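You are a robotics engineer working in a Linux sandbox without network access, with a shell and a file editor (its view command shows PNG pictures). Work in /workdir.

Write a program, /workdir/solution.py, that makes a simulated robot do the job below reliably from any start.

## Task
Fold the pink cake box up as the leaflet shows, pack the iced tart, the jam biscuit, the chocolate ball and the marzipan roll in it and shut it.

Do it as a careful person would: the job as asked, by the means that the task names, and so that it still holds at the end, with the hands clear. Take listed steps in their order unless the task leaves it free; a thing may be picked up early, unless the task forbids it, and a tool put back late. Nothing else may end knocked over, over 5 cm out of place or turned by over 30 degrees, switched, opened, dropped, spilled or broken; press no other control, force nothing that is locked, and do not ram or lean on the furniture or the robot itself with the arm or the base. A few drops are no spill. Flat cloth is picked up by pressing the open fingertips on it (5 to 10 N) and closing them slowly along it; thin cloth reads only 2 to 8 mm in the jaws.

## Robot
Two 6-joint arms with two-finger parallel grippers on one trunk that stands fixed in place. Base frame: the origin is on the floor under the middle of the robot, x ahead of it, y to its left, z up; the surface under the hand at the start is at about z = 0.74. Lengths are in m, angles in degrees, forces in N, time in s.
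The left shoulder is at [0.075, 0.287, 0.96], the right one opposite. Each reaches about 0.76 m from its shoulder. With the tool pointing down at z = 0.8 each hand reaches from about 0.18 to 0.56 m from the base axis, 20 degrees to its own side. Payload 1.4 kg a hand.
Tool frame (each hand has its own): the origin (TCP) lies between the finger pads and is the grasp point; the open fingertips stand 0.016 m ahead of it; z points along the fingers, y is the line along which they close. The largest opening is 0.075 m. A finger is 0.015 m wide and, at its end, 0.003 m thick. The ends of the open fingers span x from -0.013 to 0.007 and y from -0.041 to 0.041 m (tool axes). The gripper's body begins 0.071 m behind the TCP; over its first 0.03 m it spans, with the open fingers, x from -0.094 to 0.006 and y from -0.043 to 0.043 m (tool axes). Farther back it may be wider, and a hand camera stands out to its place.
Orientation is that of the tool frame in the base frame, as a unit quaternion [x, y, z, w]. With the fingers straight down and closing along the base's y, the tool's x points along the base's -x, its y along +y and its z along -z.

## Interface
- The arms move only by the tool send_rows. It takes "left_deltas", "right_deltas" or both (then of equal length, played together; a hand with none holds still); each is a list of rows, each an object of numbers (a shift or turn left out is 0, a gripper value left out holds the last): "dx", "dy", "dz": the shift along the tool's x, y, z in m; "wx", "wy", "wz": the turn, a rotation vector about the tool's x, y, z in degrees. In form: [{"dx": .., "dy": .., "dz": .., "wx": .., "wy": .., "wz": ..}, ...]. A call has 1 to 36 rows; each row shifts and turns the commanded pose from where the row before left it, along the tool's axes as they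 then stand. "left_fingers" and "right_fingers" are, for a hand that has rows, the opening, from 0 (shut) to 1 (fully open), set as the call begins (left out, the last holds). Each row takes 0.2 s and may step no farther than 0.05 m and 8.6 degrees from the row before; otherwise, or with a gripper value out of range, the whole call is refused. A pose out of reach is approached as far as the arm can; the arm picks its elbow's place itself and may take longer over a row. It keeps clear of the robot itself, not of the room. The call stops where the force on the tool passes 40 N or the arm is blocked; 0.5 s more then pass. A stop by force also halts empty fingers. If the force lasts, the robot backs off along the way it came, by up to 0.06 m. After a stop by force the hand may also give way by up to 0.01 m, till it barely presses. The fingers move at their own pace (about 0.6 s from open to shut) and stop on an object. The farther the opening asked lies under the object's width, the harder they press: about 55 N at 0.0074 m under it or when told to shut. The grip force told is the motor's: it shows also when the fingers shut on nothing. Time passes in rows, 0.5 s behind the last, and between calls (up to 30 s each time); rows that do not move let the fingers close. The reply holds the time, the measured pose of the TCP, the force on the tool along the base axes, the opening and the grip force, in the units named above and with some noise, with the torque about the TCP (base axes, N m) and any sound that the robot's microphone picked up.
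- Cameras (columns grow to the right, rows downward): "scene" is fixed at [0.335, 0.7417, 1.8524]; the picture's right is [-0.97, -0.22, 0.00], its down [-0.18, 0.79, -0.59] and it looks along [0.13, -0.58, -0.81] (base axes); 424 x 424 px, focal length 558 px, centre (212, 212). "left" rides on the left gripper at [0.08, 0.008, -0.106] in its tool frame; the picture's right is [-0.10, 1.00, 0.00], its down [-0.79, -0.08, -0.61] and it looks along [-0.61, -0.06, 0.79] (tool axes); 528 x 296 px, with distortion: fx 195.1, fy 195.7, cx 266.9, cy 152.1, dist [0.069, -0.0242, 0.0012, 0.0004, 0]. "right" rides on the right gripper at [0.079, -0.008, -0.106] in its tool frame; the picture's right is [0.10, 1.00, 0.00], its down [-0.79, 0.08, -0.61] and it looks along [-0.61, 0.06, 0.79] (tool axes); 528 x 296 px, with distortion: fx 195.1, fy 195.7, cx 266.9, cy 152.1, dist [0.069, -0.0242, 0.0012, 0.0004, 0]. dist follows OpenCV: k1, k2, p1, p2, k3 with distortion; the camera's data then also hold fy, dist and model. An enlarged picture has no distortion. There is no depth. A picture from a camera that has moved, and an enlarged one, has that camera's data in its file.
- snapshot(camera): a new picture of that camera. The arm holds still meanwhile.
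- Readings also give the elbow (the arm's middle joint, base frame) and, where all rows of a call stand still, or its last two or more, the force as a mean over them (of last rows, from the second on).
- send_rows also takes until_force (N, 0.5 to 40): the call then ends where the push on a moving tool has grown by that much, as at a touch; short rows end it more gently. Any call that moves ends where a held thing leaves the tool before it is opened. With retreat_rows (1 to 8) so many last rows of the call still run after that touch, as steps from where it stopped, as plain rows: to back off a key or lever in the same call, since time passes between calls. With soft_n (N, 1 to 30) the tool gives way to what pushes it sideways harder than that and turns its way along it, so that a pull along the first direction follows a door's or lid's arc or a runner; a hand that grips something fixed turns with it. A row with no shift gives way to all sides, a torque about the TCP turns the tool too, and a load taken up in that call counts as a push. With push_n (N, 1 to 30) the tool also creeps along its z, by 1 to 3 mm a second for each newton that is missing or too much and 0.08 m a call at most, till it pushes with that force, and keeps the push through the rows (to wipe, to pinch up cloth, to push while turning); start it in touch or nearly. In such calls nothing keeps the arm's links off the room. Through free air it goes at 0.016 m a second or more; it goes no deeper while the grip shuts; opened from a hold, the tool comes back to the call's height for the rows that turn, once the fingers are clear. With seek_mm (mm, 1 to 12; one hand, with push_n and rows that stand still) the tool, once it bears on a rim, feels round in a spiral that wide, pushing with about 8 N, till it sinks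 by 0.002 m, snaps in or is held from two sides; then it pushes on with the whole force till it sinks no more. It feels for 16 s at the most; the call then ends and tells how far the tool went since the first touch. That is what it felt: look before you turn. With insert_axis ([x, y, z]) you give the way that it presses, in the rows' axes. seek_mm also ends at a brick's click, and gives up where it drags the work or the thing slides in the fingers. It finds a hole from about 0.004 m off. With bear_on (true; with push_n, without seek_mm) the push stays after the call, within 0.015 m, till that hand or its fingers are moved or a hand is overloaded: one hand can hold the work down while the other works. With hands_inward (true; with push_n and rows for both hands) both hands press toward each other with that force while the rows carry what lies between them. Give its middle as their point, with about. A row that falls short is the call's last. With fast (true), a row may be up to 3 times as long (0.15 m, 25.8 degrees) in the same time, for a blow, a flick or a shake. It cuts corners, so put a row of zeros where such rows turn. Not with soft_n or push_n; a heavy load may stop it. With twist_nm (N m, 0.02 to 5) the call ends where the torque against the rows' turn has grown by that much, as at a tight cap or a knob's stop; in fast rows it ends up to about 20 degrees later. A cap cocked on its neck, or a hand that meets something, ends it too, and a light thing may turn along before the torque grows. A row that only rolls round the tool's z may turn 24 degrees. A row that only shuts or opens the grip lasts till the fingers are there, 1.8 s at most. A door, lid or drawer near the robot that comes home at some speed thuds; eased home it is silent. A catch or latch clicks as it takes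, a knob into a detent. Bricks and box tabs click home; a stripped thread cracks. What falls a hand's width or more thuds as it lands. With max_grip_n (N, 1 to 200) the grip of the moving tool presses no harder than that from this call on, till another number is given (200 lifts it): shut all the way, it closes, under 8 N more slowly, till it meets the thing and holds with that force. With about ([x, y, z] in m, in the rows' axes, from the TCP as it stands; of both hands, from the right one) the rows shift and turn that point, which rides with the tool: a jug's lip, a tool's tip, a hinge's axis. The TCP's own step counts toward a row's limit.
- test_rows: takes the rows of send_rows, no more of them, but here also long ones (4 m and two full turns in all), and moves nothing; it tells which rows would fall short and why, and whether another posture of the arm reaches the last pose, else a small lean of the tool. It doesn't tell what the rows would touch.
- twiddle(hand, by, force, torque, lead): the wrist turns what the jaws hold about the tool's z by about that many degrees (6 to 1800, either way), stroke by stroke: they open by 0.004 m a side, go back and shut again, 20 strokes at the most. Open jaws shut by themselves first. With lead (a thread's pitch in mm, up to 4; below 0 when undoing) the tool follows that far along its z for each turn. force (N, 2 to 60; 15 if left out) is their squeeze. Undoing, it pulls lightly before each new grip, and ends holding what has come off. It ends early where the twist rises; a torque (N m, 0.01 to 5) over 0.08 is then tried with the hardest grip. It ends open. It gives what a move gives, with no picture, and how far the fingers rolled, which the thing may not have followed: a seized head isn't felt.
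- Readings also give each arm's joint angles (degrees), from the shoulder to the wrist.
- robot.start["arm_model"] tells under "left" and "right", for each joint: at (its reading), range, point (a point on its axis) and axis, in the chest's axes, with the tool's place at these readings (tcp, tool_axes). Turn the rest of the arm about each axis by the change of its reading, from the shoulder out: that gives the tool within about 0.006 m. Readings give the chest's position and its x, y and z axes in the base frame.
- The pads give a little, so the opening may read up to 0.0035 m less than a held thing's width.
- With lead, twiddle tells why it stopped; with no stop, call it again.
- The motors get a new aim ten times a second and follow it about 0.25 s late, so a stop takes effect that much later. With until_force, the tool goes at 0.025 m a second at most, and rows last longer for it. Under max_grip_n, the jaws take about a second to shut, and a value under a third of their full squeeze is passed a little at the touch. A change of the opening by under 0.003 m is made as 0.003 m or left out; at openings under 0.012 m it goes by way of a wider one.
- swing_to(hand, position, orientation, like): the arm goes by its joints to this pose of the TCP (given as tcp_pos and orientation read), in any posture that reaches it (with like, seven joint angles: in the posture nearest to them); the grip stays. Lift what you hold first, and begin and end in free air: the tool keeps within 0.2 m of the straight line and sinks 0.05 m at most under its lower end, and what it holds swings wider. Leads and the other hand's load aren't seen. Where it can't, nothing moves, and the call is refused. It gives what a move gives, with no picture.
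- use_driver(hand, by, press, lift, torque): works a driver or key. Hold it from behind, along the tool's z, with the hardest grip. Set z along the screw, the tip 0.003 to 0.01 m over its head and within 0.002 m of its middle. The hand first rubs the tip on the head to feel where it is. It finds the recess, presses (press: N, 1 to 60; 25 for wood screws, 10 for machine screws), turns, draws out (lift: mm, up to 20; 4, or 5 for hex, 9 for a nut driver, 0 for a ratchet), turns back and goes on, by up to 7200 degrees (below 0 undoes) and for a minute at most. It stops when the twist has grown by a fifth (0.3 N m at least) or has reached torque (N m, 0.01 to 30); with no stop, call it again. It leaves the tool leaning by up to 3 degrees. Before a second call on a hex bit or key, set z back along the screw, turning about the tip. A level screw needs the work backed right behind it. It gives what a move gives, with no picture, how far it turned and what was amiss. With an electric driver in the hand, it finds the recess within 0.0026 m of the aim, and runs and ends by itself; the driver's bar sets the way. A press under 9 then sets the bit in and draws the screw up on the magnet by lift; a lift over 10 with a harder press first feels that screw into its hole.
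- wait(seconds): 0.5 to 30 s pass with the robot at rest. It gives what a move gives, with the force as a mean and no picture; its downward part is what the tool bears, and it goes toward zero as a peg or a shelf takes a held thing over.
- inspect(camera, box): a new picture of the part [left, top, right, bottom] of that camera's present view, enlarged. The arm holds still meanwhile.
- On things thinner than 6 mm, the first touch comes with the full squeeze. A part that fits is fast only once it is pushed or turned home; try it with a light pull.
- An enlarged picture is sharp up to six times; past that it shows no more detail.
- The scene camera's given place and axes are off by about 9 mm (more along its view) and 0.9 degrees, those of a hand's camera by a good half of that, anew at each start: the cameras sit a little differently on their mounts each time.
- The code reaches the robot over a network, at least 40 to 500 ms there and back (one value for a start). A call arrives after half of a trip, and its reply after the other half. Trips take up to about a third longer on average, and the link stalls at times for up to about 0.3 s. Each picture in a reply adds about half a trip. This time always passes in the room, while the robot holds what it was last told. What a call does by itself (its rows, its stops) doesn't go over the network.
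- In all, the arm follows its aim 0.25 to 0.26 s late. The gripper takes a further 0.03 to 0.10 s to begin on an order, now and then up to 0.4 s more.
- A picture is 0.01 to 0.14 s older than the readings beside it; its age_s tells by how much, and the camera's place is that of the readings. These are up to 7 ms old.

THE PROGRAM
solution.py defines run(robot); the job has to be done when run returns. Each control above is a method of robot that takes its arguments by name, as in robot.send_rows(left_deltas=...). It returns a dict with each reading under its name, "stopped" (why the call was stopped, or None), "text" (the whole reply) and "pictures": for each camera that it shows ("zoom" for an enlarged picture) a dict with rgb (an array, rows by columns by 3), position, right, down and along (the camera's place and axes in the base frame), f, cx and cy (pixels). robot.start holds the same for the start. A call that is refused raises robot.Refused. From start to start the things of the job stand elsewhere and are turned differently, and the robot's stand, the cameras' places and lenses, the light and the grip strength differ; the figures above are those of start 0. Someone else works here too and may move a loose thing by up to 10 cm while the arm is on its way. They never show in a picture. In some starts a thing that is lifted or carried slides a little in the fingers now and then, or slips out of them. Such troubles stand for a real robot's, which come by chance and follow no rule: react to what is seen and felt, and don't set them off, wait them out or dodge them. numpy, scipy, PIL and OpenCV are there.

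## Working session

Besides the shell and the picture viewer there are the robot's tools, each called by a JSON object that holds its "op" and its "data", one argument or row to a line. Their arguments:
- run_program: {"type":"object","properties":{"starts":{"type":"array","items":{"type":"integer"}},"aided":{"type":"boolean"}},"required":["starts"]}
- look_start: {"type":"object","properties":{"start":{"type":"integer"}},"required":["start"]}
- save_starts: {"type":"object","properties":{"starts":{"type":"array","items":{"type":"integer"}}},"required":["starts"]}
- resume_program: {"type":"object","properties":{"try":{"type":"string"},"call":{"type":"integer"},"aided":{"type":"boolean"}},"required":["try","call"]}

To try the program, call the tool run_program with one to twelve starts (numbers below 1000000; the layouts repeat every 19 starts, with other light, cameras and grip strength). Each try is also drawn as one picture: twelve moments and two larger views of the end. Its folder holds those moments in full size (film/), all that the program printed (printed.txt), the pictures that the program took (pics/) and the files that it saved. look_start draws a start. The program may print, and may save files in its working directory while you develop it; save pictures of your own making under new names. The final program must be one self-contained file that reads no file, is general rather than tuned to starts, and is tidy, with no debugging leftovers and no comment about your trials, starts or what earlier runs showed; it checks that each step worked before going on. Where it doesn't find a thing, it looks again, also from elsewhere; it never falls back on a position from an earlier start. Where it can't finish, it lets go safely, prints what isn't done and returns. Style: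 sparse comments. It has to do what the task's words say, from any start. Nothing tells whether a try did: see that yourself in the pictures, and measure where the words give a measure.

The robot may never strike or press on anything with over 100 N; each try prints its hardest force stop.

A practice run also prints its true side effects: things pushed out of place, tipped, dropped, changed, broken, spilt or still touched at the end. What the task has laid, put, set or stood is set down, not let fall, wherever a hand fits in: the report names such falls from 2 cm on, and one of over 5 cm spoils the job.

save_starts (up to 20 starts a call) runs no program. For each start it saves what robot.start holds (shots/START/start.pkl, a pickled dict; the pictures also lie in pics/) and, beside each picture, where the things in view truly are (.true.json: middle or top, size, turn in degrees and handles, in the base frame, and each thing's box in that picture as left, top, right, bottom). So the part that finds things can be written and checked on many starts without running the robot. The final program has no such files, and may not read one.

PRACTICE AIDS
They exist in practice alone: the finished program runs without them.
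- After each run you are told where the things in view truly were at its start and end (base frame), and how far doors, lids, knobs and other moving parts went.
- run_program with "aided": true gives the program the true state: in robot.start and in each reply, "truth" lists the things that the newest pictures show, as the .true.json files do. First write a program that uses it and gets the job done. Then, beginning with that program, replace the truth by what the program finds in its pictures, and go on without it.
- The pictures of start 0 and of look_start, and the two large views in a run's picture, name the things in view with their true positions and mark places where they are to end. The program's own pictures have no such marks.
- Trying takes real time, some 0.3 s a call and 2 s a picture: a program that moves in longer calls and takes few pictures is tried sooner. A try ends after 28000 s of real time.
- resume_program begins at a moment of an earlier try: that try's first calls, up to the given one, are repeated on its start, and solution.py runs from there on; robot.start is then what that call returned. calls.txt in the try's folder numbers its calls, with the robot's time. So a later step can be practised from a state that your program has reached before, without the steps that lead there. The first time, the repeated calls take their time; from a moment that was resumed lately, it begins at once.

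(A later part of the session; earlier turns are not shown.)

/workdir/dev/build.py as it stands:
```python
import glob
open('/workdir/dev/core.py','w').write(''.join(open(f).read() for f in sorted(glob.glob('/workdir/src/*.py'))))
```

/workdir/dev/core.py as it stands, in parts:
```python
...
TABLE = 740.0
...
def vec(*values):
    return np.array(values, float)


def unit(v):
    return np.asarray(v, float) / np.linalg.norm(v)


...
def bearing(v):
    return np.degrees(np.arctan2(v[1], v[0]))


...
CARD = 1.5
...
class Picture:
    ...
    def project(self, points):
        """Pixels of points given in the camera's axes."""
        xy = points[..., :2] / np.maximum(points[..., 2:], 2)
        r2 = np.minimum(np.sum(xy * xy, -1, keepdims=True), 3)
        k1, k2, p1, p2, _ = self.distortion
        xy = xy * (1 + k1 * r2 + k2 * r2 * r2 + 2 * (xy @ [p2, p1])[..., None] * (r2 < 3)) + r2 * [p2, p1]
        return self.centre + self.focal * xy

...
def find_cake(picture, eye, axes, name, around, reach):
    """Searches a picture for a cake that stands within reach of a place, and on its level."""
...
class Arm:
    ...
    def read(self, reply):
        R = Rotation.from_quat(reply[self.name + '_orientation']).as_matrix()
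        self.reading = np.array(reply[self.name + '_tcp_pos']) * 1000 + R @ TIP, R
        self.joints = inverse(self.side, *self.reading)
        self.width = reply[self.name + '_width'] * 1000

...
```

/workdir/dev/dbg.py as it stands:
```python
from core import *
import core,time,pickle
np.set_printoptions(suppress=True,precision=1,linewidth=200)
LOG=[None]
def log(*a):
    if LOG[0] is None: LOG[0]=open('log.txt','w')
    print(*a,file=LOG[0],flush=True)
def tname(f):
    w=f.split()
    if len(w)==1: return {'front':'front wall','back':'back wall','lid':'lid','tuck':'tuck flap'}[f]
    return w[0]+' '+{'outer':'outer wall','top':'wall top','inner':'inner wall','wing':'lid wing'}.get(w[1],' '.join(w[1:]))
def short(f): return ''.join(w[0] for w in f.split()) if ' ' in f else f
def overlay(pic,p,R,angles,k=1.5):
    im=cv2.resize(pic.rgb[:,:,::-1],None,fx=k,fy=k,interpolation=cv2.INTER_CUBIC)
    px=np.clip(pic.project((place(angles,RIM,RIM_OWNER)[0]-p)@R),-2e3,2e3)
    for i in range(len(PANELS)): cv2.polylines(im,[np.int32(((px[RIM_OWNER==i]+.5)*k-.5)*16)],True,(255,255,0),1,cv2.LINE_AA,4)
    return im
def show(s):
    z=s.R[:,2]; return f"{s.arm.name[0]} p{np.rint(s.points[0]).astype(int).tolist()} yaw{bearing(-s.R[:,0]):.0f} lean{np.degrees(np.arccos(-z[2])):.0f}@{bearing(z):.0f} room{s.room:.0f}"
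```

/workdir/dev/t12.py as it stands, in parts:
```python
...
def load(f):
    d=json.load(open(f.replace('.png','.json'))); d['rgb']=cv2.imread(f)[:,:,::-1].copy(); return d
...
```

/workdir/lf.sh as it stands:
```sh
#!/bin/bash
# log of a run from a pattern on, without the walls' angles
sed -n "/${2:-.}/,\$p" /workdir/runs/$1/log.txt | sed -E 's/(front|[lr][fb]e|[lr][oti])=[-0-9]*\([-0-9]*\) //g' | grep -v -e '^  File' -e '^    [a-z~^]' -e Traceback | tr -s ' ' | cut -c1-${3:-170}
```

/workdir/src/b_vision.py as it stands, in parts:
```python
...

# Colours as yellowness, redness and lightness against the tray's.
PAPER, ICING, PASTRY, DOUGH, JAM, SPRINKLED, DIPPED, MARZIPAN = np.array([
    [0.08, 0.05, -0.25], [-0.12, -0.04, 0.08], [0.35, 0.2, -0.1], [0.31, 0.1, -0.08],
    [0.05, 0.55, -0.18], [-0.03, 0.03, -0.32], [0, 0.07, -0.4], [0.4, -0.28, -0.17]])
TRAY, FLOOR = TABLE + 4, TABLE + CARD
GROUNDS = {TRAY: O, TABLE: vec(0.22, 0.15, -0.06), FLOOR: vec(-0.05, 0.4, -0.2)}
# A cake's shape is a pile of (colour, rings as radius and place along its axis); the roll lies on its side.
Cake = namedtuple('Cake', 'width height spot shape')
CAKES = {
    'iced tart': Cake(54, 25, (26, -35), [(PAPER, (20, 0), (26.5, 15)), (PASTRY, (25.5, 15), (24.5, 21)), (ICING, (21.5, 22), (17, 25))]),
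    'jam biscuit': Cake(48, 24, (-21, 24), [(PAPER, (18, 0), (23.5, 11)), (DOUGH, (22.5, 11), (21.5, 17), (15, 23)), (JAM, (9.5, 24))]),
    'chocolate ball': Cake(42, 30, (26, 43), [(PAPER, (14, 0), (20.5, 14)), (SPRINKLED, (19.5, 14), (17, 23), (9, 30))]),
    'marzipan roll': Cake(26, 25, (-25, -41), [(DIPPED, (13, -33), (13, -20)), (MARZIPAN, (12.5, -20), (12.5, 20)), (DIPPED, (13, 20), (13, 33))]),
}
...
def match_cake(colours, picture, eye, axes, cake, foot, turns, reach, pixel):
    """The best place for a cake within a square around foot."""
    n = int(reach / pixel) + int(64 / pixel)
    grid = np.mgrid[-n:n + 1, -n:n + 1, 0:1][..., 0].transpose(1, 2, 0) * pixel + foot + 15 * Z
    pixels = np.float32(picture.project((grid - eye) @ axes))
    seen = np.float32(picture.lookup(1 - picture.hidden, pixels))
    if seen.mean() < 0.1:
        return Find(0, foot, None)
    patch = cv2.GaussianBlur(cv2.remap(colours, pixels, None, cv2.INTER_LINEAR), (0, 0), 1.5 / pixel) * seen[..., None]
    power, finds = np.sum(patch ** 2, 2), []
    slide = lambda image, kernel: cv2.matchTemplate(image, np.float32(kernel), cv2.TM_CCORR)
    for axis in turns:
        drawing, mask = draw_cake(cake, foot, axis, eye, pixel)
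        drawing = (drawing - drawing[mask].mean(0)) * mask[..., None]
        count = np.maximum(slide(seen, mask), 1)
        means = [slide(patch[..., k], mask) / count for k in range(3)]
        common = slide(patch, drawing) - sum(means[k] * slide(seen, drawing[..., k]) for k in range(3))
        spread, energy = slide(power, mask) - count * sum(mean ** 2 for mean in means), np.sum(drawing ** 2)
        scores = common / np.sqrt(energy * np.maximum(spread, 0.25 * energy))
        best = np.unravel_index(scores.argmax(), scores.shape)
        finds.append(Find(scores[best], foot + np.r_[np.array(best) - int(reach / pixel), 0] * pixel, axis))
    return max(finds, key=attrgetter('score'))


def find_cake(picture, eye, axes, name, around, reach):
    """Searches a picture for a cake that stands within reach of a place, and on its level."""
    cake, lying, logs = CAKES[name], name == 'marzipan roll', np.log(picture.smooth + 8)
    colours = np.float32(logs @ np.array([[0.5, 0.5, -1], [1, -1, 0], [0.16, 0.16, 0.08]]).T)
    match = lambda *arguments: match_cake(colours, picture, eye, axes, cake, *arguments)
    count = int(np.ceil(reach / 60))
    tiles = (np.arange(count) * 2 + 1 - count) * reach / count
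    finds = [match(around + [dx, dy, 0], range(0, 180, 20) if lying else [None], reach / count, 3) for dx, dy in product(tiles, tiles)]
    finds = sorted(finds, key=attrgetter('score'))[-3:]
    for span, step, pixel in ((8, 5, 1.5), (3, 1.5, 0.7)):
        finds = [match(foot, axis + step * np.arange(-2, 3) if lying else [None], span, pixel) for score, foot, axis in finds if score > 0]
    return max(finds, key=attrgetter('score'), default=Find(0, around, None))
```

View /workdir/m.png

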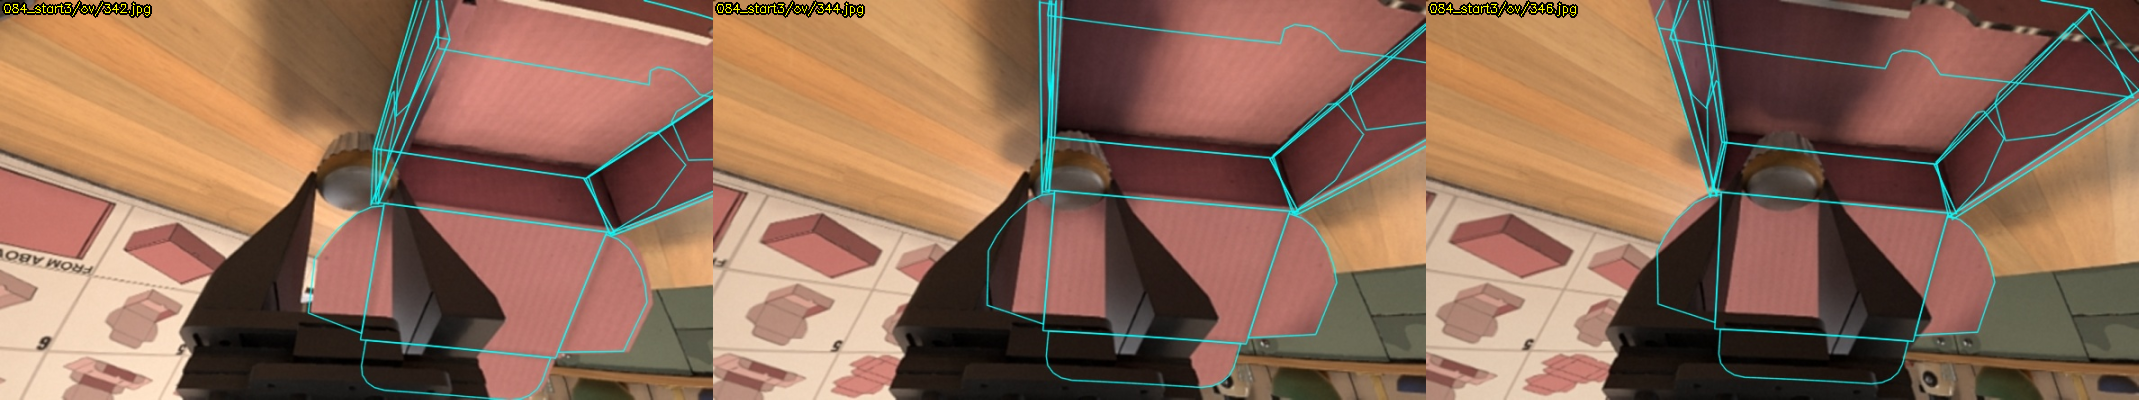

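```bash
cd /workdir && cat > /tmp/a.py <<'E'
import sys,pickle,glob; sys.path.insert(0,'/workdir/dev')
from harness import *
for f in sorted(glob.glob('/workdir/runs/*/cakes.pkl')):
    try: S=pickle.load(open(f,'rb'))
    except Exception as e: continue
    last={}
    for s in S:
        for n,t in s['truth'].items():
            c=np.array(t['centre'])*1e3
            if n in last and s['w']>70 and last[n][1]>70 and np.linalg.norm(c-last[n][0])>15 and last[n][2]>=s['n']-4: print(f.split('/')[-2],s['n'],s['by'],n,np.round(last[n][0]),np.round(c))
            last[n]=(c,s['w'],s['n'])
E
python3 /tmp/a.py | cut -c1-150; ./lf.sh 084_start14 'chocolate ball plan' 150 | head -14
```

```text
381 642s chocolate ball plan [12. 24. 80. 39.] | lid=-41(-41) lw=44(47) | [346 139 37] [335 142 39]
383 647s saw 0.62 [ 4.5 -13.5 0. ] None | lw=44(47) | [346 139 37] [335 142 39]
385 648s saw 0.61 [ 1.5 -3.8 0. ] None | lw=44(47) | [346 139 37] [335 142 39]
387 653s touch -0.3 | lw=44(47) | [346 139 37] [335 142 39]
388 655s before [-4.8 -1. -6.9] | lw=44(47) | [346 139 37] [335 142 39]
389 661s offset 2.5 6.3 -8.7 | lw=44(47) | [346 139 37] [335 142 39]
390 661s grip [5.8 0.1 6.9] r [-183.5 -293.9 12.7] f [ 0.8 0.1 -3.8] w0 | lw=44(47) | [346 139 37] [335 142 39]
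393 666s chocolate ball plan [-15. -20. 50. -60.] | lw=44(47) | [346 139 37] [335 142 39]
 # 394 ["right hand out of reach, approached as far as the arm can: row 12 (row 12: the arm would meet the robot's body; short by 0.03 m and 3.0 degre
395 671s saw 0.61 [-42.8 93. 0. ] None | lw=44(47) | [346 139 37] [335 142 39]
395 671s chocolate ball plan [-37. -20. -50. -60.] | lw=44(47) | [346 139 37] [335 142 39]
 # 396 ["right hand out of reach, approached as far as the arm can: row 21 (row 21: the arm would meet the robot's body; short by 0.035 m and 0.0 degr
397 678s saw 0.43 [ 96.8 108.7 0. ] None | lw=44(47) | [346 139 37] [335 142 39]
399 685s chocolate ball plan [12. 24. 80. 39.] | lid=-41(-41) lw=44(47) | [346 139 37] [335 142 39]Traceback (most recent call last):
  File "/tmp/a.py", line 11, in <module>
    last[n]=(c,s['w'],s['n'])
                      ~^^^^^
KeyError: 'n'
```

```bash
cd /workdir && sed -i "s/    last={}/    last={}\n    if not S or 'n' not in S[0]: continue/" /tmp/a.py && python3 /tmp/a.py | cut -c1-150; cat > /tmp/b.py <<'E'
import sys,pickle,glob; sys.path.insert(0,'/workdir/dev')
from harness import *
S=pickle.load(open('/workdir/runs/084_start14/cakes.pkl','rb'))
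for s in S:
    if 378<s['n']<404 or s['n']<345: print(s['n'],s['by'],'known',{n[:4]:np.round(f.foot).tolist() for n,f in s['known'].items()},'true',{n[:4]:np.round(np.array(t['centre'])*1e3).tolist()[:2] for n,t in s['truth'].items() if n[:4] in('choc','marz')})
E
python3 /tmp/b.py | cut -c1-260; cat dev/c7.py
```

```text
337 survey_cakes known {} true {'choc': [383.0, -194.0], 'marz': [476.0, -173.0]}
339 survey_cakes known {'jam ': [436.0, -48.0, 744.0], 'marz': [462.0, -168.0, 744.0]} true {'marz': [476.0, -173.0]}
341 survey_cakes known {'jam ': [436.0, -48.0, 744.0], 'marz': [462.0, -168.0, 744.0]} true {'choc': [383.0, -194.0], 'marz': [476.0, -173.0]}
343 recheck known {'jam ': [436.0, -48.0, 744.0], 'marz': [462.0, -168.0, 744.0], 'choc': [363.0, -186.0, 744.0]} true {}
381 recheck known {'marz': [462.0, -168.0, 744.0], 'choc': [363.0, -186.0, 744.0], 'iced': [377.0, 130.0, 742.0]} true {}
383 recheck known {'marz': [462.0, -168.0, 744.0], 'iced': [377.0, 130.0, 742.0], 'jam ': [307.0, 151.0, 742.0]} true {'choc': [383.0, -194.0], 'marz': [476.0, -173.0]}
385 recheck known {'marz': [462.0, -168.0, 744.0], 'iced': [377.0, 130.0, 742.0], 'jam ': [307.0, 151.0, 742.0]} true {'choc': [383.0, -194.0], 'marz': [476.0, -173.0]}
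393 survey_cakes known {'marz': [462.0, -168.0, 744.0], 'iced': [377.0, 130.0, 742.0], 'jam ': [307.0, 151.0, 742.0]} true {'choc': [389.0, -182.0], 'marz': [476.0, -173.0]}
395 recheck known {'marz': [462.0, -168.0, 744.0], 'iced': [377.0, 130.0, 742.0], 'jam ': [307.0, 151.0, 742.0]} true {'choc': [389.0, -182.0], 'marz': [476.0, -173.0]}
397 recheck known {'marz': [462.0, -168.0, 744.0], 'iced': [377.0, 130.0, 742.0], 'jam ': [307.0, 151.0, 742.0]} true {}
399 survey_cakes known {'marz': [462.0, -168.0, 744.0], 'iced': [377.0, 130.0, 742.0], 'jam ': [307.0, 151.0, 742.0]} true {'choc': [389.0, -182.0], 'marz': [476.0, -173.0]}
401 recheck known {'marz': [462.0, -168.0, 744.0], 'iced': [377.0, 130.0, 742.0], 'jam ': [307.0, 151.0, 742.0]} true {'choc': [389.0, -182.0], 'marz': [476.0, -173.0]}
403 recheck known {'marz': [462.0, -168.0, 744.0], 'iced': [377.0, 130.0, 742.0], 'jam ': [307.0, 151.0, 742.0]} true {'choc': [389.0, -182.0], 'marz': [476.0, -173.0]}
from harness import *
import sys
S=pickle.load(open(f'/workdir/runs/{sys.argv[1]}/cakes.pkl','rb')); ns=list(map(int,sys.argv[2:]))
ims=[s['data']['rgb'][:,:,::-1] for s in S if s['n'] in ns]; ims+=[0*ims[0]]*(-len(ims)%3)
cv2.imwrite('../m.png',np.vstack([np.hstack(ims[i:i+3]) for i in range(0,len(ims),3)]))
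```

```bash
cd /workdir/dev && python3 c7.py 084_start14 341 383 385 393 401 403; cd ..; ./lf.sh 084_start14 '^399' 150 | head -9
```

```text
399 685s chocolate ball plan [12. 24. 80. 39.] | lid=-41(-41) lw=44(47) | [346 139 37] [335 142 39]
401 690s saw 0.60 [-3. 2.3 0. ] None | lw=44(47) | [346 139 37] [335 142 39]
403 691s saw 0.63 [0. 0. 0.] None | lw=44(47) | [346 139 37] [335 142 39]
405 695s touch -2.9 | lw=44(47) | [346 139 37] [335 142 39]
406 697s before [-5.1 -2.9 -6. ] | lw=44(47) | [346 139 37] [335 142 39]
407 701s offset 4.7 5.8 -6.9 | lw=44(47) | [346 139 37] [335 142 39]
408 701s grip [6.5 0. 4.6] r [-163.9 -284.3 10.9] f [ 0.7 0. -2.5] w35 | lw=44(47) | [346 139 37] [335 142 39]
415 713s down r [26.6 44.3 4.4] f [ 0.2 0.1 -1.1] w35 | lid=-41(-41) lw=44(48) | [346 139 37] [335 142 39]
419 718s saw 0.53 [6. 6.7 0. ] None | lid=-41(-41) lw=44(48) | [345 139 37] [335 142 39]
```

View /workdir/m.png

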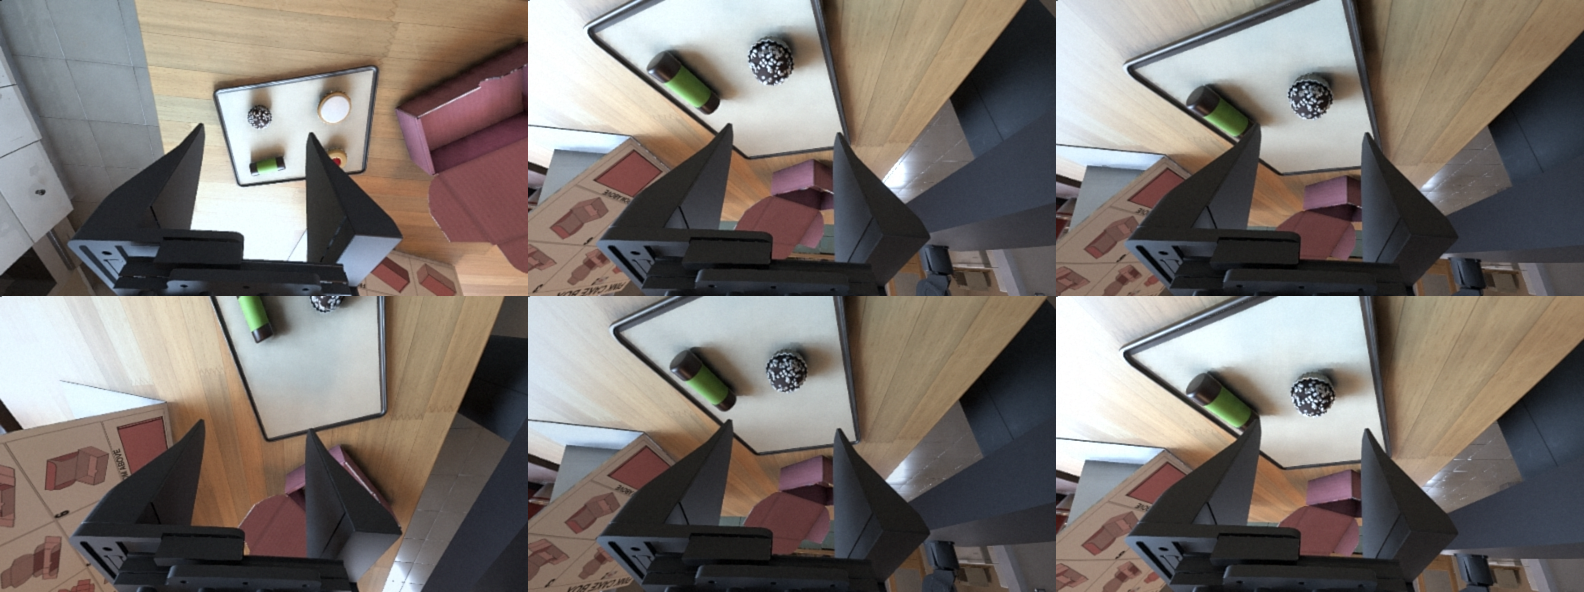

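```bash
cd /workdir && grep -H 'iced  ' runs/0[6-8]*/log.txt | sed 's/runs.//; s/.log.txt//' | tr -s ' ' | cut -c1-170 | tail -22; grep -h ' offset ' runs/084*/log.txt | cut -d'|' -f1 | awk '{print $4,$5,$6}' | tr '\n' ';'
```

```text
064_start0: iced [ 30.5 -34.3 13. ] t0 jam b [-14.9 30. 13. ] t0 choco [28.9 43.3 16. ] t0 marzi [-26.3 -26.5 13. ] t0
067_start0: iced [ 27.3 -32.5 13. ] t0 jam b [-16.1 25.9 13. ] t0 choco [37.6 43.3 16. ] t0 marzi [-24.3 -41.6 13. ] t0
069_start0: iced [ 24.1 -34.8 13. ] t0 jam b [-15.4 24.8 13. ] t0 choco [36.7 43.8 16. ] t0 marzi [-25.8 -40.6 13. ] t0
078_start9: iced [ 27.7 -34.4 13. ] t0 jam b [-20.1 24.6 13. ] t0 choco [33.1 44. 16. ] t0 marzi [-24.4 -39.3 13. ] t0
084_start10: iced [ 29.9 -34.5 13. ] t0 jam b [-21.1 24.8 13. ] t0 choco [37.3 44.4 16. ] t0 marzi [-28.2 -42.8 14. ] t18
084_start11: iced [ 25.9 -35.8 13. ] t0 jam b [-17.4 25.7 13. ] t0 choco [36.7 42.3 16. ] t0 marzi [-25.1 -36.5 13. ] t0
084_start14: iced [ 27.1 -35.5 13. ] t0 jam b [-19.3 25.8 13. ] t0 choco [37.3 44.5 16. ] t0 marzi [-24.9 -36.3 13. ] t0
084_start8: iced [ 25.7 -35.7 13. ] t0 jam b [-16.9 24. 13. ] t0 choco [36.9 42.3 16. ] t0 marzi [-26.1 -37.9 13. ] t0
1.0 1.5 -6.7;5.3 4.6 -5.9;4.3 -1.9 -6.5;6.6 2.3 -6.0;0.3 0.3 -5.4;3.7 2.7 -4.5;2.6 -2.1 -5.3;1.5 -2.6 -6.2;5.3 1.5 -4.0;7.2 -0.3 -6.1;2.5 6.3 -8.7;4.7 5.8 -6.9;0.9 -3.8 -7.2;2.6 -2.7 -4.9;2.9 5.3 -5.7;5.5 -1.2 -8.2;4.8 3.8 -7.5;4.2 2.1 -7.4;2.9 2.6 -6.1;4.2 -2.9 -7.5;4.4 2.3 -7.3;4.2 -4.8 -6.7;3.1 -4.3 -5.0;2.3 6.3 -6.1;2.5 -1.8 -3.3;
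```

```bash
cd /workdir && cat > /tmp/b.py <<'E'
import sys,pickle,glob; sys.path.insert(0,'/workdir/dev')
from harness import *
for run in ['084_start8','084_start10','084_start11','084_start14','084_start3','078_start9']:
    S=pickle.load(open(f'/workdir/runs/{run}/cakes.pkl','rb')); out=[]
    for s in S:
        tip,R=s['pose']
        if s['by']!='recheck' or tip[2]-740>66: continue
        n=min(s['truth'],key=lambda n:np.linalg.norm(np.array(s['truth'][n]['centre'])[:2]*1e3-tip[:2])); c=np.array(s['truth'][n]['centre'])*1e3
        f=find_cake(Picture(s['data']),*s['cam'],n,vec(*c[:2],TRAY),20); h=-unit(R[:,0]*[1,1,0]); d=f.foot-c
        out.append(f"{n[:4]} {f.score:.2f} ({d[:2]@h[:2]:.1f},{d[:2]@np.cross(Z,h)[:2]:.1f}) h{bearing(h):.0f}")
    print(run,' | '.join(out[:5]))
E
python3 /tmp/b.py
```

```text
084_start8 iced 0.76 (-8.2,2.2) h-30 | jam  0.82 (-8.9,0.9) h-60 | choc 0.62 (-7.5,9.0) h90 | marz 0.68 (-8.5,-1.4) h-25
084_start10 iced 0.71 (-18.7,-2.1) h60 | jam  0.77 (-12.0,5.2) h90 | choc 0.73 (-18.7,-15.7) h-0 | marz 0.67 (-14.7,-3.6) h50
084_start11 iced 0.82 (-26.9,-0.6) h0 | jam  0.81 (-21.3,12.0) h40 | choc 0.72 (-29.4,-3.8) h10 | marz 0.77 (-7.1,-22.1) h-72
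084_start14 iced 0.72 (-0.1,9.0) h90 | jam  0.69 (-11.3,11.7) h30 | choc 0.61 (-12.1,12.3) h80 | choc 0.63 (-10.5,12.6) h80 | marz 0.66 (-18.0,-7.8) h-67
084_start3 iced 0.78 (-11.5,-4.1) h-30 | jam  0.81 (-1.0,10.5) h80 | jam  0.87 (-4.8,-3.6) h-30 | jam  0.84 (1.4,5.2) h60 | jam  0.83 (-0.4,5.3) h40
078_start9 iced 0.72 (-10.2,6.2) h50 | iced 0.71 (-6.8,10.3) h70 | jam  0.80 (-6.1,8.1) h70 | choc 0.61 (-6.4,-12.3) h-50 | choc 0.63 (-8.2,8.2) h90
```

```bash
cd /workdir && cat > /tmp/b.py <<'E'
import sys,pickle,glob; sys.path.insert(0,'/workdir/dev')
from harness import *
ims=[]
for run in ['084_start8','084_start10','084_start11','084_start14','078_start9']:
    S=pickle.load(open(f'/workdir/runs/{run}/cakes.pkl','rb')); done=set(); row=[]
    for s in S:
        tip,R=s['pose']
        if s['by']!='recheck' or tip[2]-740>66: continue
        n=min(s['truth'],key=lambda n:np.linalg.norm(np.array(s['truth'][n]['centre'])[:2]*1e3-tip[:2])); c=np.array(s['truth'][n]['centre'])*1e3
        if n in done or n[:4] not in('choc','iced'): continue
        done.add(n); P=Picture(s['data']); eye,A=s['cam']
        f=find_cake(P,eye,A,n,vec(*c[:2],TRAY),32); k=4
        u,v=P.project((f.foot+15*Z-eye)@A).astype(int); im=cv2.resize(np.pad(P.rgb,((60,60),(60,60),(0,0)))[v+60-40:v+60+40,u+60-40:u+60+40,::-1],None,fx=k,fy=k,interpolation=cv2.INTER_CUBIC)
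        for col,*rings in CAKES[n].shape:
            pts=f.foot+np.vstack([r*RING+a*Z for r,a in rings]); px=(P.project((pts-eye)@A)-[u-40,v-40]+0.5)*k
            cv2.polylines(im,[cv2.convexHull(np.int32(px))],True,(0,255,0),1)
        row.append(im)
        if n[:4]=='choc': print(s['truth'][n], np.round(eye-f.foot))
    ims.append(np.vstack(row))
cv2.imwrite('/workdir/m.png',np.hstack(ims))
E
python3 /tmp/b.py | cut -c1-250
```

```text
{'name': 'chocolate ball', 'centre': [0.368, -0.158, 0.759], 'size': [0.042, 0.041, 0.03], 'yaw': -125.0, 'tilt': 0, 'foot_top_z': [0.744, 0.774]} [   4. -117.  131.]
{'name': 'chocolate ball', 'centre': [0.484, -0.17, 0.759], 'size': [0.042, 0.041, 0.03], 'yaw': 144.0, 'tilt': 0, 'foot_top_z': [0.744, 0.774]} [-108.   -7.  129.]
{'name': 'chocolate ball', 'centre': [0.523, -0.186, 0.759], 'size': [0.042, 0.041, 0.03], 'yaw': -168.0, 'tilt': 0, 'foot_top_z': [0.744, 0.774]} [-124.  -34.  140.]
{'name': 'chocolate ball', 'centre': [0.383, -0.194, 0.759], 'size': [0.042, 0.041, 0.03], 'yaw': 13.0, 'tilt': 0, 'foot_top_z': [0.744, 0.774]} [ -21. -117.  129.]
{'name': 'chocolate ball', 'centre': [0.221, -0.247, 0.759], 'size': [0.042, 0.041, 0.03], 'yaw': 2.0, 'tilt': 0, 'foot_top_z': [0.744, 0.774]} [-21.  15. 190.]
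```

View /workdir/m.png

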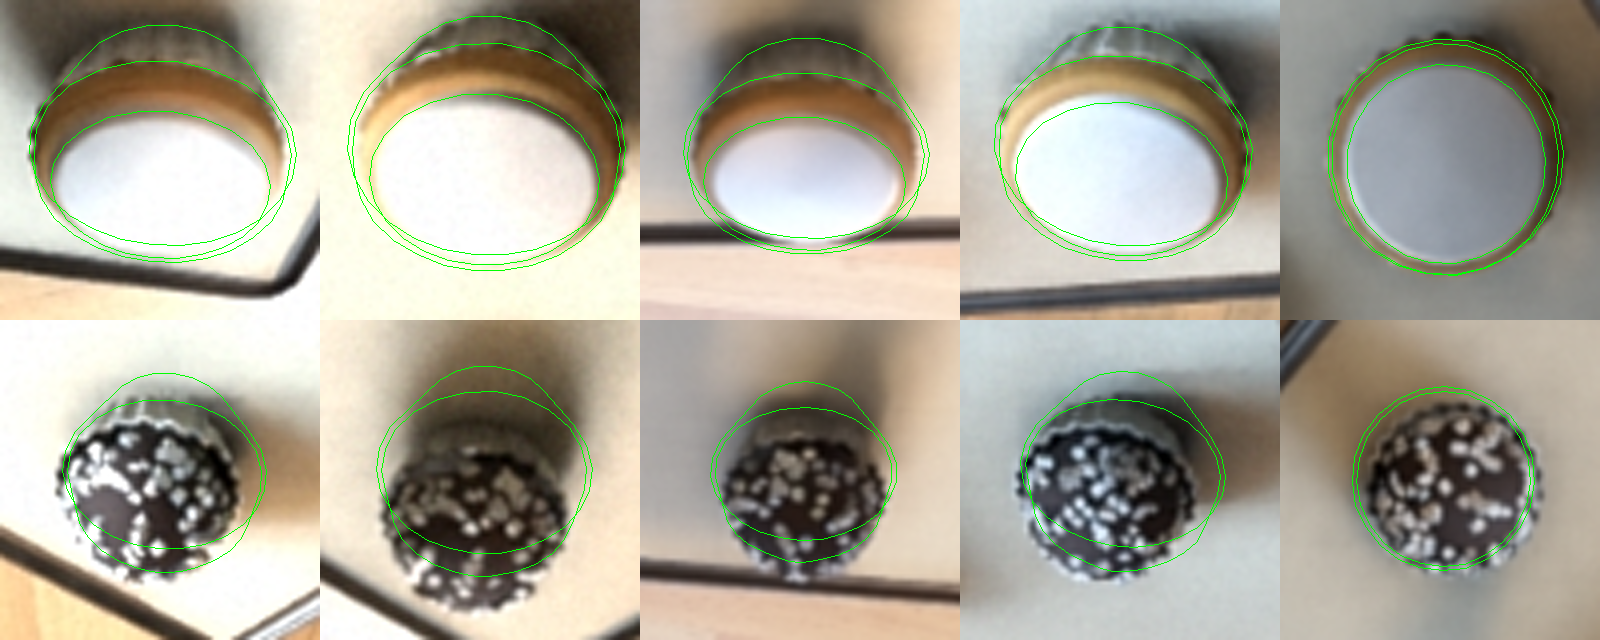

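```bash
cd /workdir && cp -r src bak/src_085 && python3 - <<'E'
import re
p='src/b_vision.py'; s=open(p).read()
s=s.replace("""    cake, lying, logs = CAKES[name], name == 'marzipan roll', np.log(picture.smooth + 8)
""","""    cake, lying, logs = CAKES[name], name == 'marzipan roll', np.log(picture.smooth + 8)
    if name == 'chocolate ball':
        sprinkle = 1 + 2 * int(1100 / np.linalg.norm(around - eye))
        logs = cv2.morphologyEx(logs, cv2.MORPH_OPEN, cv2.getStructuringElement(cv2.MORPH_ELLIPSE, (sprinkle, sprinkle)))
""")
s=s.replace("[(PAPER, (14, 0), (20.5, 14)), (SPRINKLED, (19.5, 14), (17, 23), (9, 30))]","[(PAPER, (14, 0), (19.5, 11)), (SPRINKLED, (19.5, 11), (18, 18), (14, 25), (7, 30))]")
s=s.replace("[-0.03, 0.03, -0.32]","[0, 0.07, -0.55]")
open(p,'w').write(s)
E
python3 dev/build.py; sed -i "s/if n in done or n\[:4\] not in('choc','iced'): continue/if n[:4]!='choc' or len(row)>1: continue/; s/tip\[2\]-740>66/tip[2]-740>100/; s/print(s\['truth'\]\[n\], np.round(eye-f.foot))/print(round(f.score,2),end=' ')/" /tmp/b.py; python3 /tmp/b.py; cat dev/c9.py
```

```text
0.73 0.7 0.77 0.76 0.78 0.75 0.73 0.73 0.73 0.76 from harness import *
import sys,glob
for run in sys.argv[1:]:
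    S=pickle.load(open(f'/workdir/runs/{run}/cakes.pkl','rb'))
    for s in S:
        if s['by']!='survey_cakes': continue
        pic=Picture(s['data']); eye,axes=s['cam']; out=[]
        for n in CAKES:
            f=find_cake(pic,eye,axes,n,vec(420,s['pose'][0][1]+30,TRAY),270)
            t=s['truth'].get(n); out.append(f"{n[:4]} {f.score:.2f} "+(f"d{np.linalg.norm(f.foot[:2]-np.array(t['centre'][:2])*1e3):.0f}" if t else '--'))
        print(run,s['n'],s['pose'][0].astype(int),*out)
```

View /workdir/m.png

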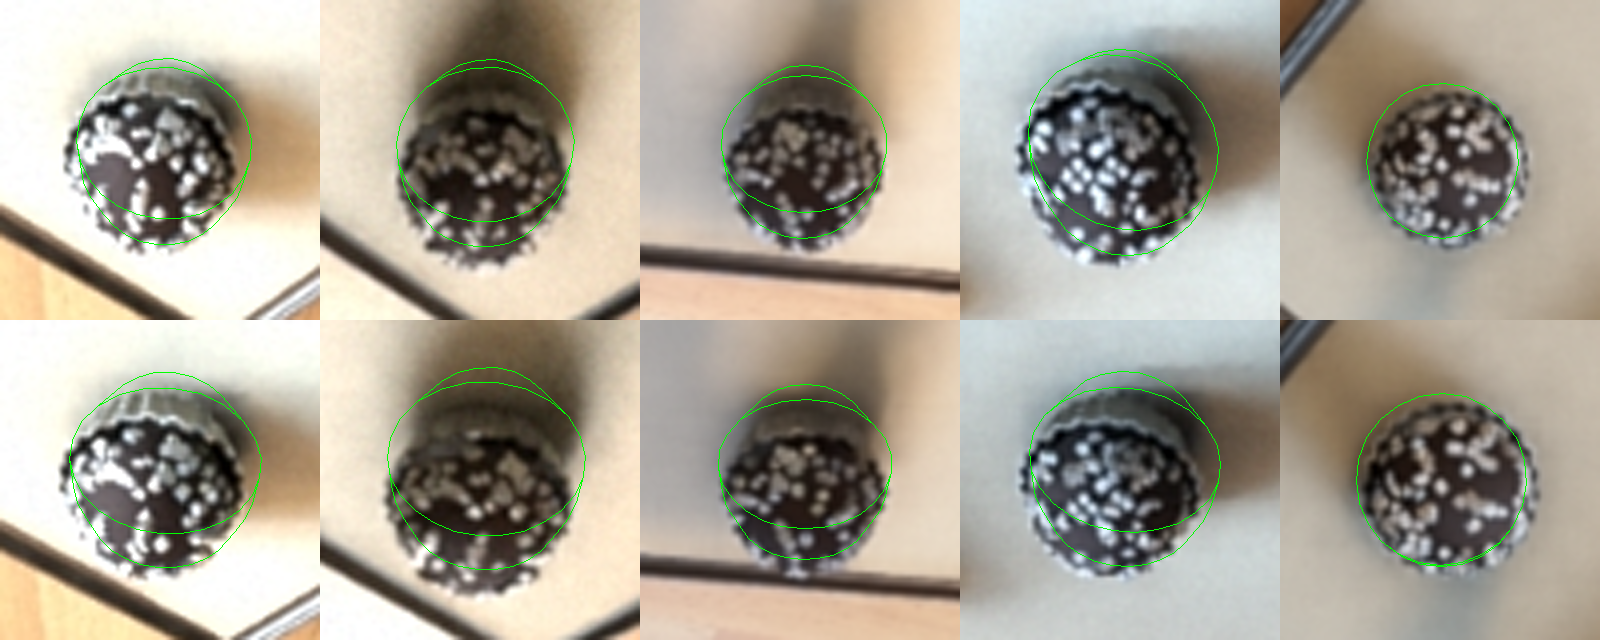

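```bash
cd /workdir && python3 - <<'E'
p='src/b_vision.py'; s=open(p).read()
a=s.index("        sprinkle = 1 + 2"); b=s.index("    colours = np.float32(logs @")
s=s[:a]+"""        size = int(1100 / np.linalg.norm(around - eye))
        plain = cv2.morphologyEx(logs, cv2.MORPH_OPEN, cv2.getStructuringElement(cv2.MORPH_ELLIPSE, (2 * size + 1,) * 2))
        logs = plain - 1.5 * cv2.GaussianBlur((logs - plain).mean(2), (0, 0), size / 3)[..., None]
"""+s[b:]
s=s.replace("    if name == 'chocolate ball':\n","    if name == 'chocolate ball':  # its sprinkles are made to count as dark, which tells it from its shadow\n")
s=s.replace("[(PAPER, (14, 0), (19.5, 11)), (SPRINKLED, (19.5, 11), (18, 18), (14, 25), (7, 30))]","[(PAPER, (14, 0), (19.5, 13)), (SPRINKLED, (18.5, 13), (17, 20), (13, 26), (6, 30))]")
s=s.replace("[0, 0.07, -0.55]","[0, 0.07, -0.75]")
open(p,'w').write(s)
E
python3 dev/build.py; python3 /tmp/b.py; echo; cd dev; python3 c9.py 084_start8 084_start10 084_start11 084_start14 084_start3 078_start9 | sed -E 's/iced.*(choc)/\1/'
```

```text
0.79 0.72 0.82 0.77 0.78 0.78 0.82 0.82 0.83 0.84 
084_start8 352 [ 419 -231  938] choc 0.65 d11 marz 0.84 d6
084_start10 334 [ 419 -245  933] choc 0.76 d25 marz 0.73 d17
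084_start11 386 [ 401 -237  927] choc 0.68 d34 marz 0.82 d22
084_start14 337 [ 422 -219  935] choc 0.66 d12 marz 0.72 d15
084_start14 339 [ 488 -177  915] choc 0.53 -- marz 0.71 d14
084_start14 341 [ 329 -190  931] choc 0.76 d20 marz 0.70 d24
084_start14 393 [448 -89 925] choc 0.53 d248 marz 0.56 d8
084_start14 399 [ 420 -322  933] choc 0.53 d182 marz 0.74 d16
084_start3 330 [ 411 -232  933] choc 0.62 d108 marz 0.92 d14
078_start9 361 [ 418 -229  940] choc 0.78 d12 marz 0.78 d15
078_start9 402 [ 486 -188  913] choc 0.56 -- marz 0.40 d387
078_start9 404 [ 324 -206  934] choc 0.58 d412 marz 0.76 d14
```

View /workdir/m.png

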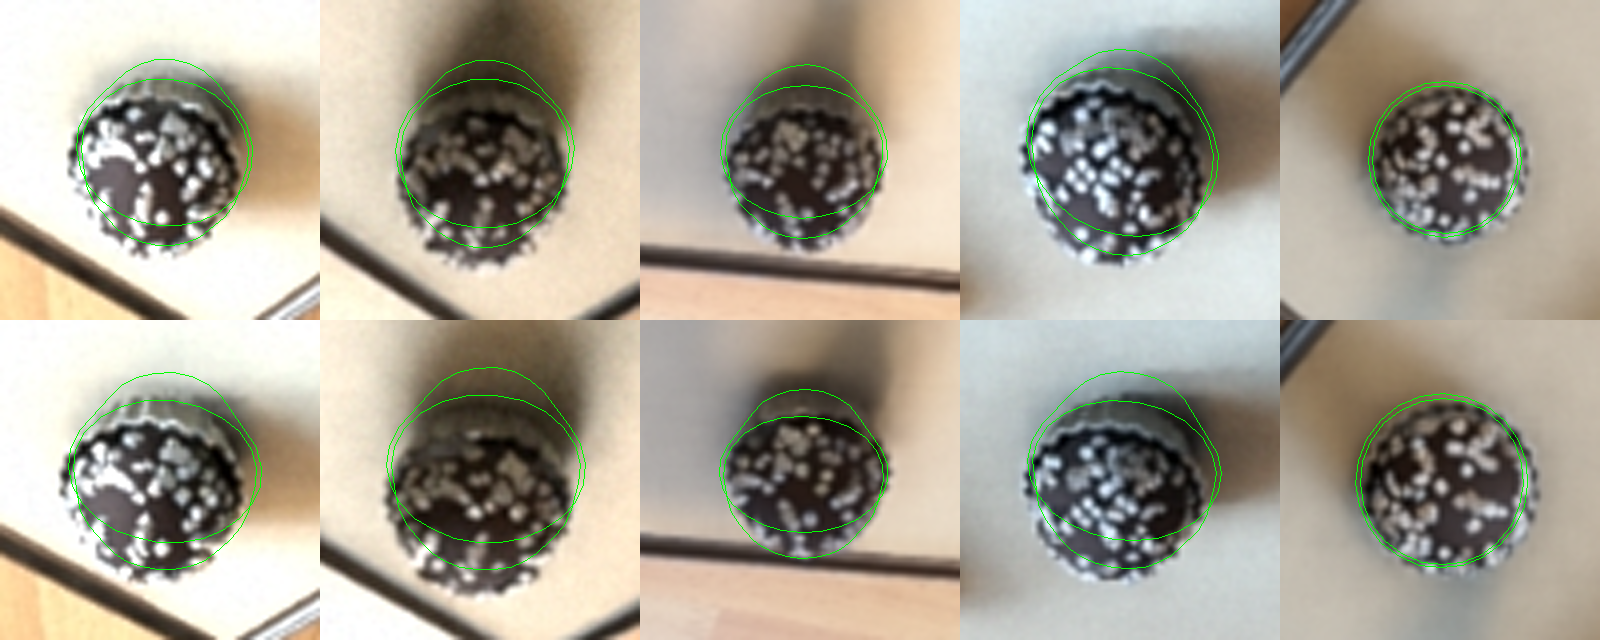

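```bash
cd /workdir && python3 - <<'E'
s=open('/tmp/b.py').read()
s=s.replace("k=4\n","""k=4
        logs=np.log(P.smooth+8); size=int(1100/np.linalg.norm(c-eye)); plain=cv2.morphologyEx(logs,cv2.MORPH_OPEN,cv2.getStructuringElement(cv2.MORPH_ELLIPSE,(2*size+1,)*2))
        g=cv2.GaussianBlur((logs-plain).mean(2),(0,0),size/3); P.rgb=np.uint8(np.clip(np.dstack([(plain.mean(2)-3)*100 if row else g*500]*3),0,255))
""")
open('/tmp/c.py','w').write(s)
E
python3 /tmp/c.py
```

```text
0.79 0.72 0.82 0.77 0.78 0.78 0.82 0.82 0.83 0.84 
```

View /workdir/m.png

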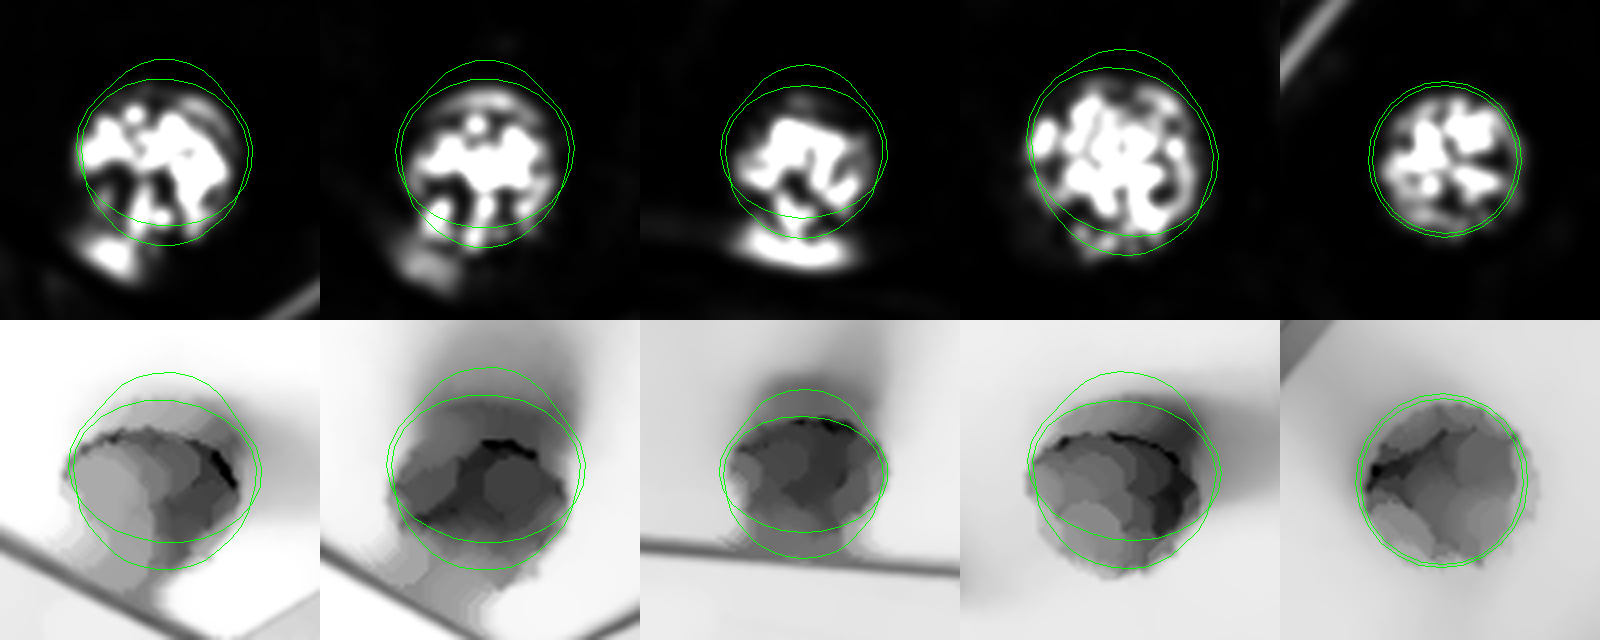

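```bash
cd /workdir && python3 - <<'E'
p='src/b_vision.py'; s=open(p).read()
s=s.replace("[(PAPER, (14, 0), (19.5, 13)), (SPRINKLED, (18.5, 13), (17, 20), (13, 26), (6, 30))]","[(SPRINKLED, (15, 0), (19, 11), (16, 20), (7, 28))]")
s=s.replace("[0, 0.07, -0.75]","[0, 0.05, -0.55]").replace("size = int(1100 /","size = int(800 /")
open(p,'w').write(s)
E
python3 dev/build.py; python3 /tmp/b.py; echo; cd dev; python3 c9.py 084_start8 084_start10 084_start11 084_start14 084_start3 078_start9 | sed -E 's/iced.*(choc)/\1/'
```

```text
0.79 0.74 0.83 0.8 0.82 0.77 0.81 0.81 0.8 0.84 
084_start8 352 [ 419 -231  938] choc 0.63 d10 marz 0.84 d6
084_start10 334 [ 419 -245  933] choc 0.73 d24 marz 0.73 d17
084_start11 386 [ 401 -237  927] choc 0.56 d35 marz 0.82 d22
084_start14 337 [ 422 -219  935] choc 0.59 d13 marz 0.72 d15
084_start14 339 [ 488 -177  915] choc 0.53 -- marz 0.71 d14
084_start14 341 [ 329 -190  931] choc 0.73 d19 marz 0.70 d24
084_start14 393 [448 -89 925] choc 0.52 d254 marz 0.56 d8
084_start14 399 [ 420 -322  933] choc 0.51 d183 marz 0.74 d16
084_start3 330 [ 411 -232  933] choc 0.61 d109 marz 0.92 d14
078_start9 361 [ 418 -229  940] choc 0.70 d13 marz 0.78 d15
078_start9 402 [ 486 -188  913] choc 0.57 -- marz 0.40 d387
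078_start9 404 [ 324 -206  934] choc 0.53 d420 marz 0.76 d14
```

View /workdir/m.png

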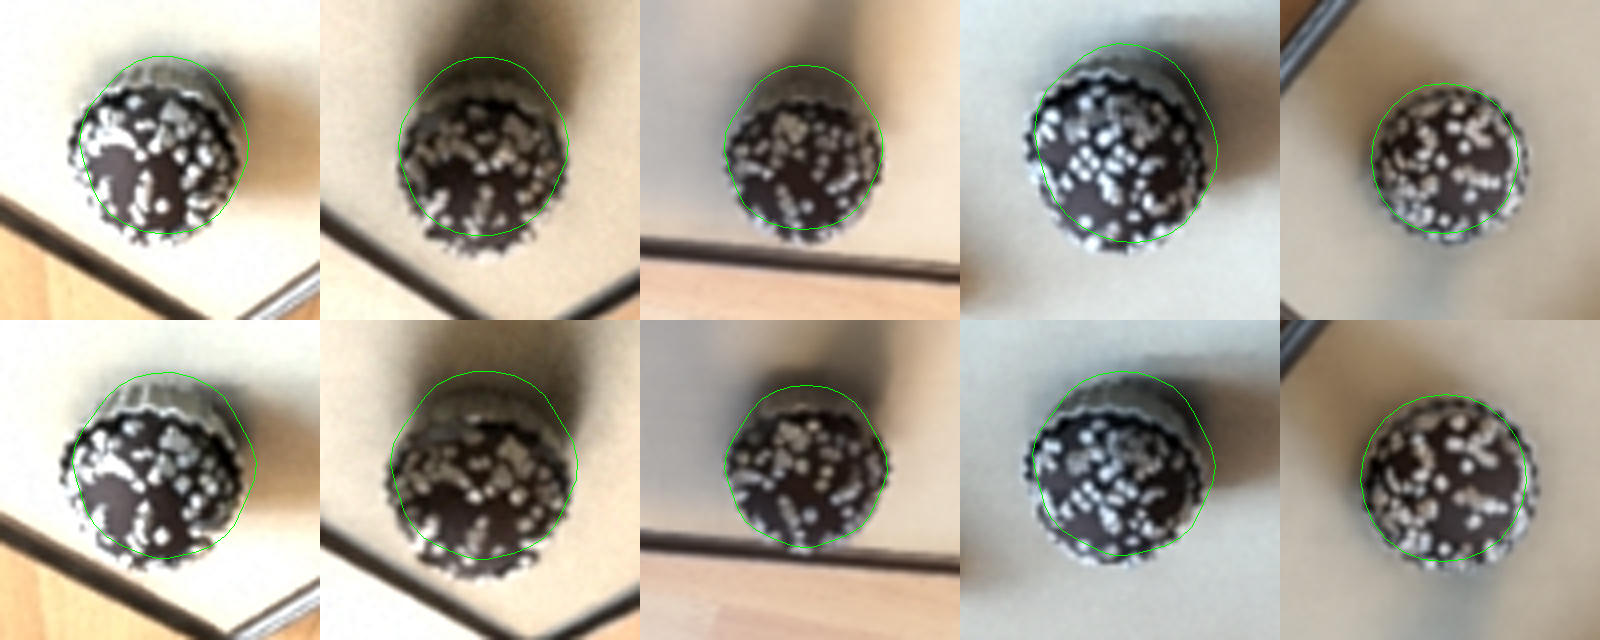

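```bash
cd /workdir && python3 - <<'E'
p='src/b_vision.py'; s=open(p).read()
a=s.index("# Colours as yellowness"); b=s.index("# A cake's shape is")
s=s[:a]+"""# Colours as yellowness, redness, lightness and speckle against the tray's.
PAPER, ICING, PASTRY, DOUGH, JAM, SPRINKLED, DIPPED, MARZIPAN = np.array([
    [0.08, 0.05, -0.25, 0], [-0.12, -0.04, 0.08, 0], [0.35, 0.2, -0.1, 0], [0.31, 0.1, -0.08, 0],
    [0.05, 0.55, -0.18, 0], [0, 0.05, -0.42, 0.45], [0, 0.07, -0.4, 0], [0.4, -0.28, -0.17, 0]])
TRAY, FLOOR = TABLE + 4, TABLE + CARD
GROUNDS = {TRAY: np.zeros(4), TABLE: vec(0.22, 0.15, -0.06, 0), FLOOR: vec(-0.05, 0.4, -0.2, 0)}
"""+s[b:]
a=s.index("    cake, lying, logs = CAKES"); b=s.index("    match = lambda *arguments")
s=s[:a]+"""    cake, lying = CAKES[name], name == 'marzipan roll'
    plain = logs = np.log(picture.smooth + 8)
    size = max(2, int(700 / np.linalg.norm(around - eye)))
    if name == 'chocolate ball':
        plain = cv2.morphologyEx(logs, cv2.MORPH_OPEN, cv2.getStructuringElement(cv2.MORPH_ELLIPSE, (2 * size + 1,) * 2))
    speckle = cv2.GaussianBlur(np.minimum(4 * (logs - plain).mean(2), 1), (0, 0), size / 2)
    colours = np.float32(np.dstack([plain @ np.array([[0.5, 0.5, -1], [1, -1, 0], [0.16, 0.16, 0.08]]).T, speckle]))
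"""+s[b:]
s=s.replace("for k in range(3)]\n        common","for k in range(4)]\n        common").replace("drawing[..., k]) for k in range(3))","drawing[..., k]) for k in range(4))")
s=s.replace("[(SPRINKLED, (15, 0), (19, 11), (16, 20), (7, 28))]","[(PAPER, (15, 0), (19, 11)), (SPRINKLED, (17, 11), (15, 19), (6, 27))]")
open(p,'w').write(s)
E
python3 dev/build.py; python3 /tmp/b.py; echo; cd dev; python3 c9.py 084_start8 084_start10 084_start11 084_start14 084_start3 078_start9 | sed -E 's/iced.*(choc)/\1/'
```

```text
0.79 0.74 0.81 0.76 0.78 0.75 0.79 0.79 0.8 0.81 
084_start8 352 [ 419 -231  938] choc 0.68 d8 marz 0.84 d6
084_start10 334 [ 419 -245  933] choc 0.68 d22 marz 0.73 d17
084_start11 386 [ 401 -237  927] choc 0.58 d27 marz 0.82 d22
084_start14 337 [ 422 -219  935] choc 0.67 d11 marz 0.72 d15
084_start14 339 [ 488 -177  915] choc 0.36 -- marz 0.71 d14
084_start14 341 [ 329 -190  931] choc 0.76 d18 marz 0.70 d24
084_start14 393 [448 -89 925] choc 0.44 d7 marz 0.56 d8
084_start14 399 [ 420 -322  933] choc 0.57 d10 marz 0.74 d16
084_start3 330 [ 411 -232  933] choc 0.53 d108 marz 0.92 d14
078_start9 361 [ 418 -229  940] choc 0.74 d14 marz 0.78 d15
078_start9 402 [ 486 -188  913] choc 0.38 -- marz 0.40 d387
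078_start9 404 [ 324 -206  934] choc 0.47 d6 marz 0.76 d14
```

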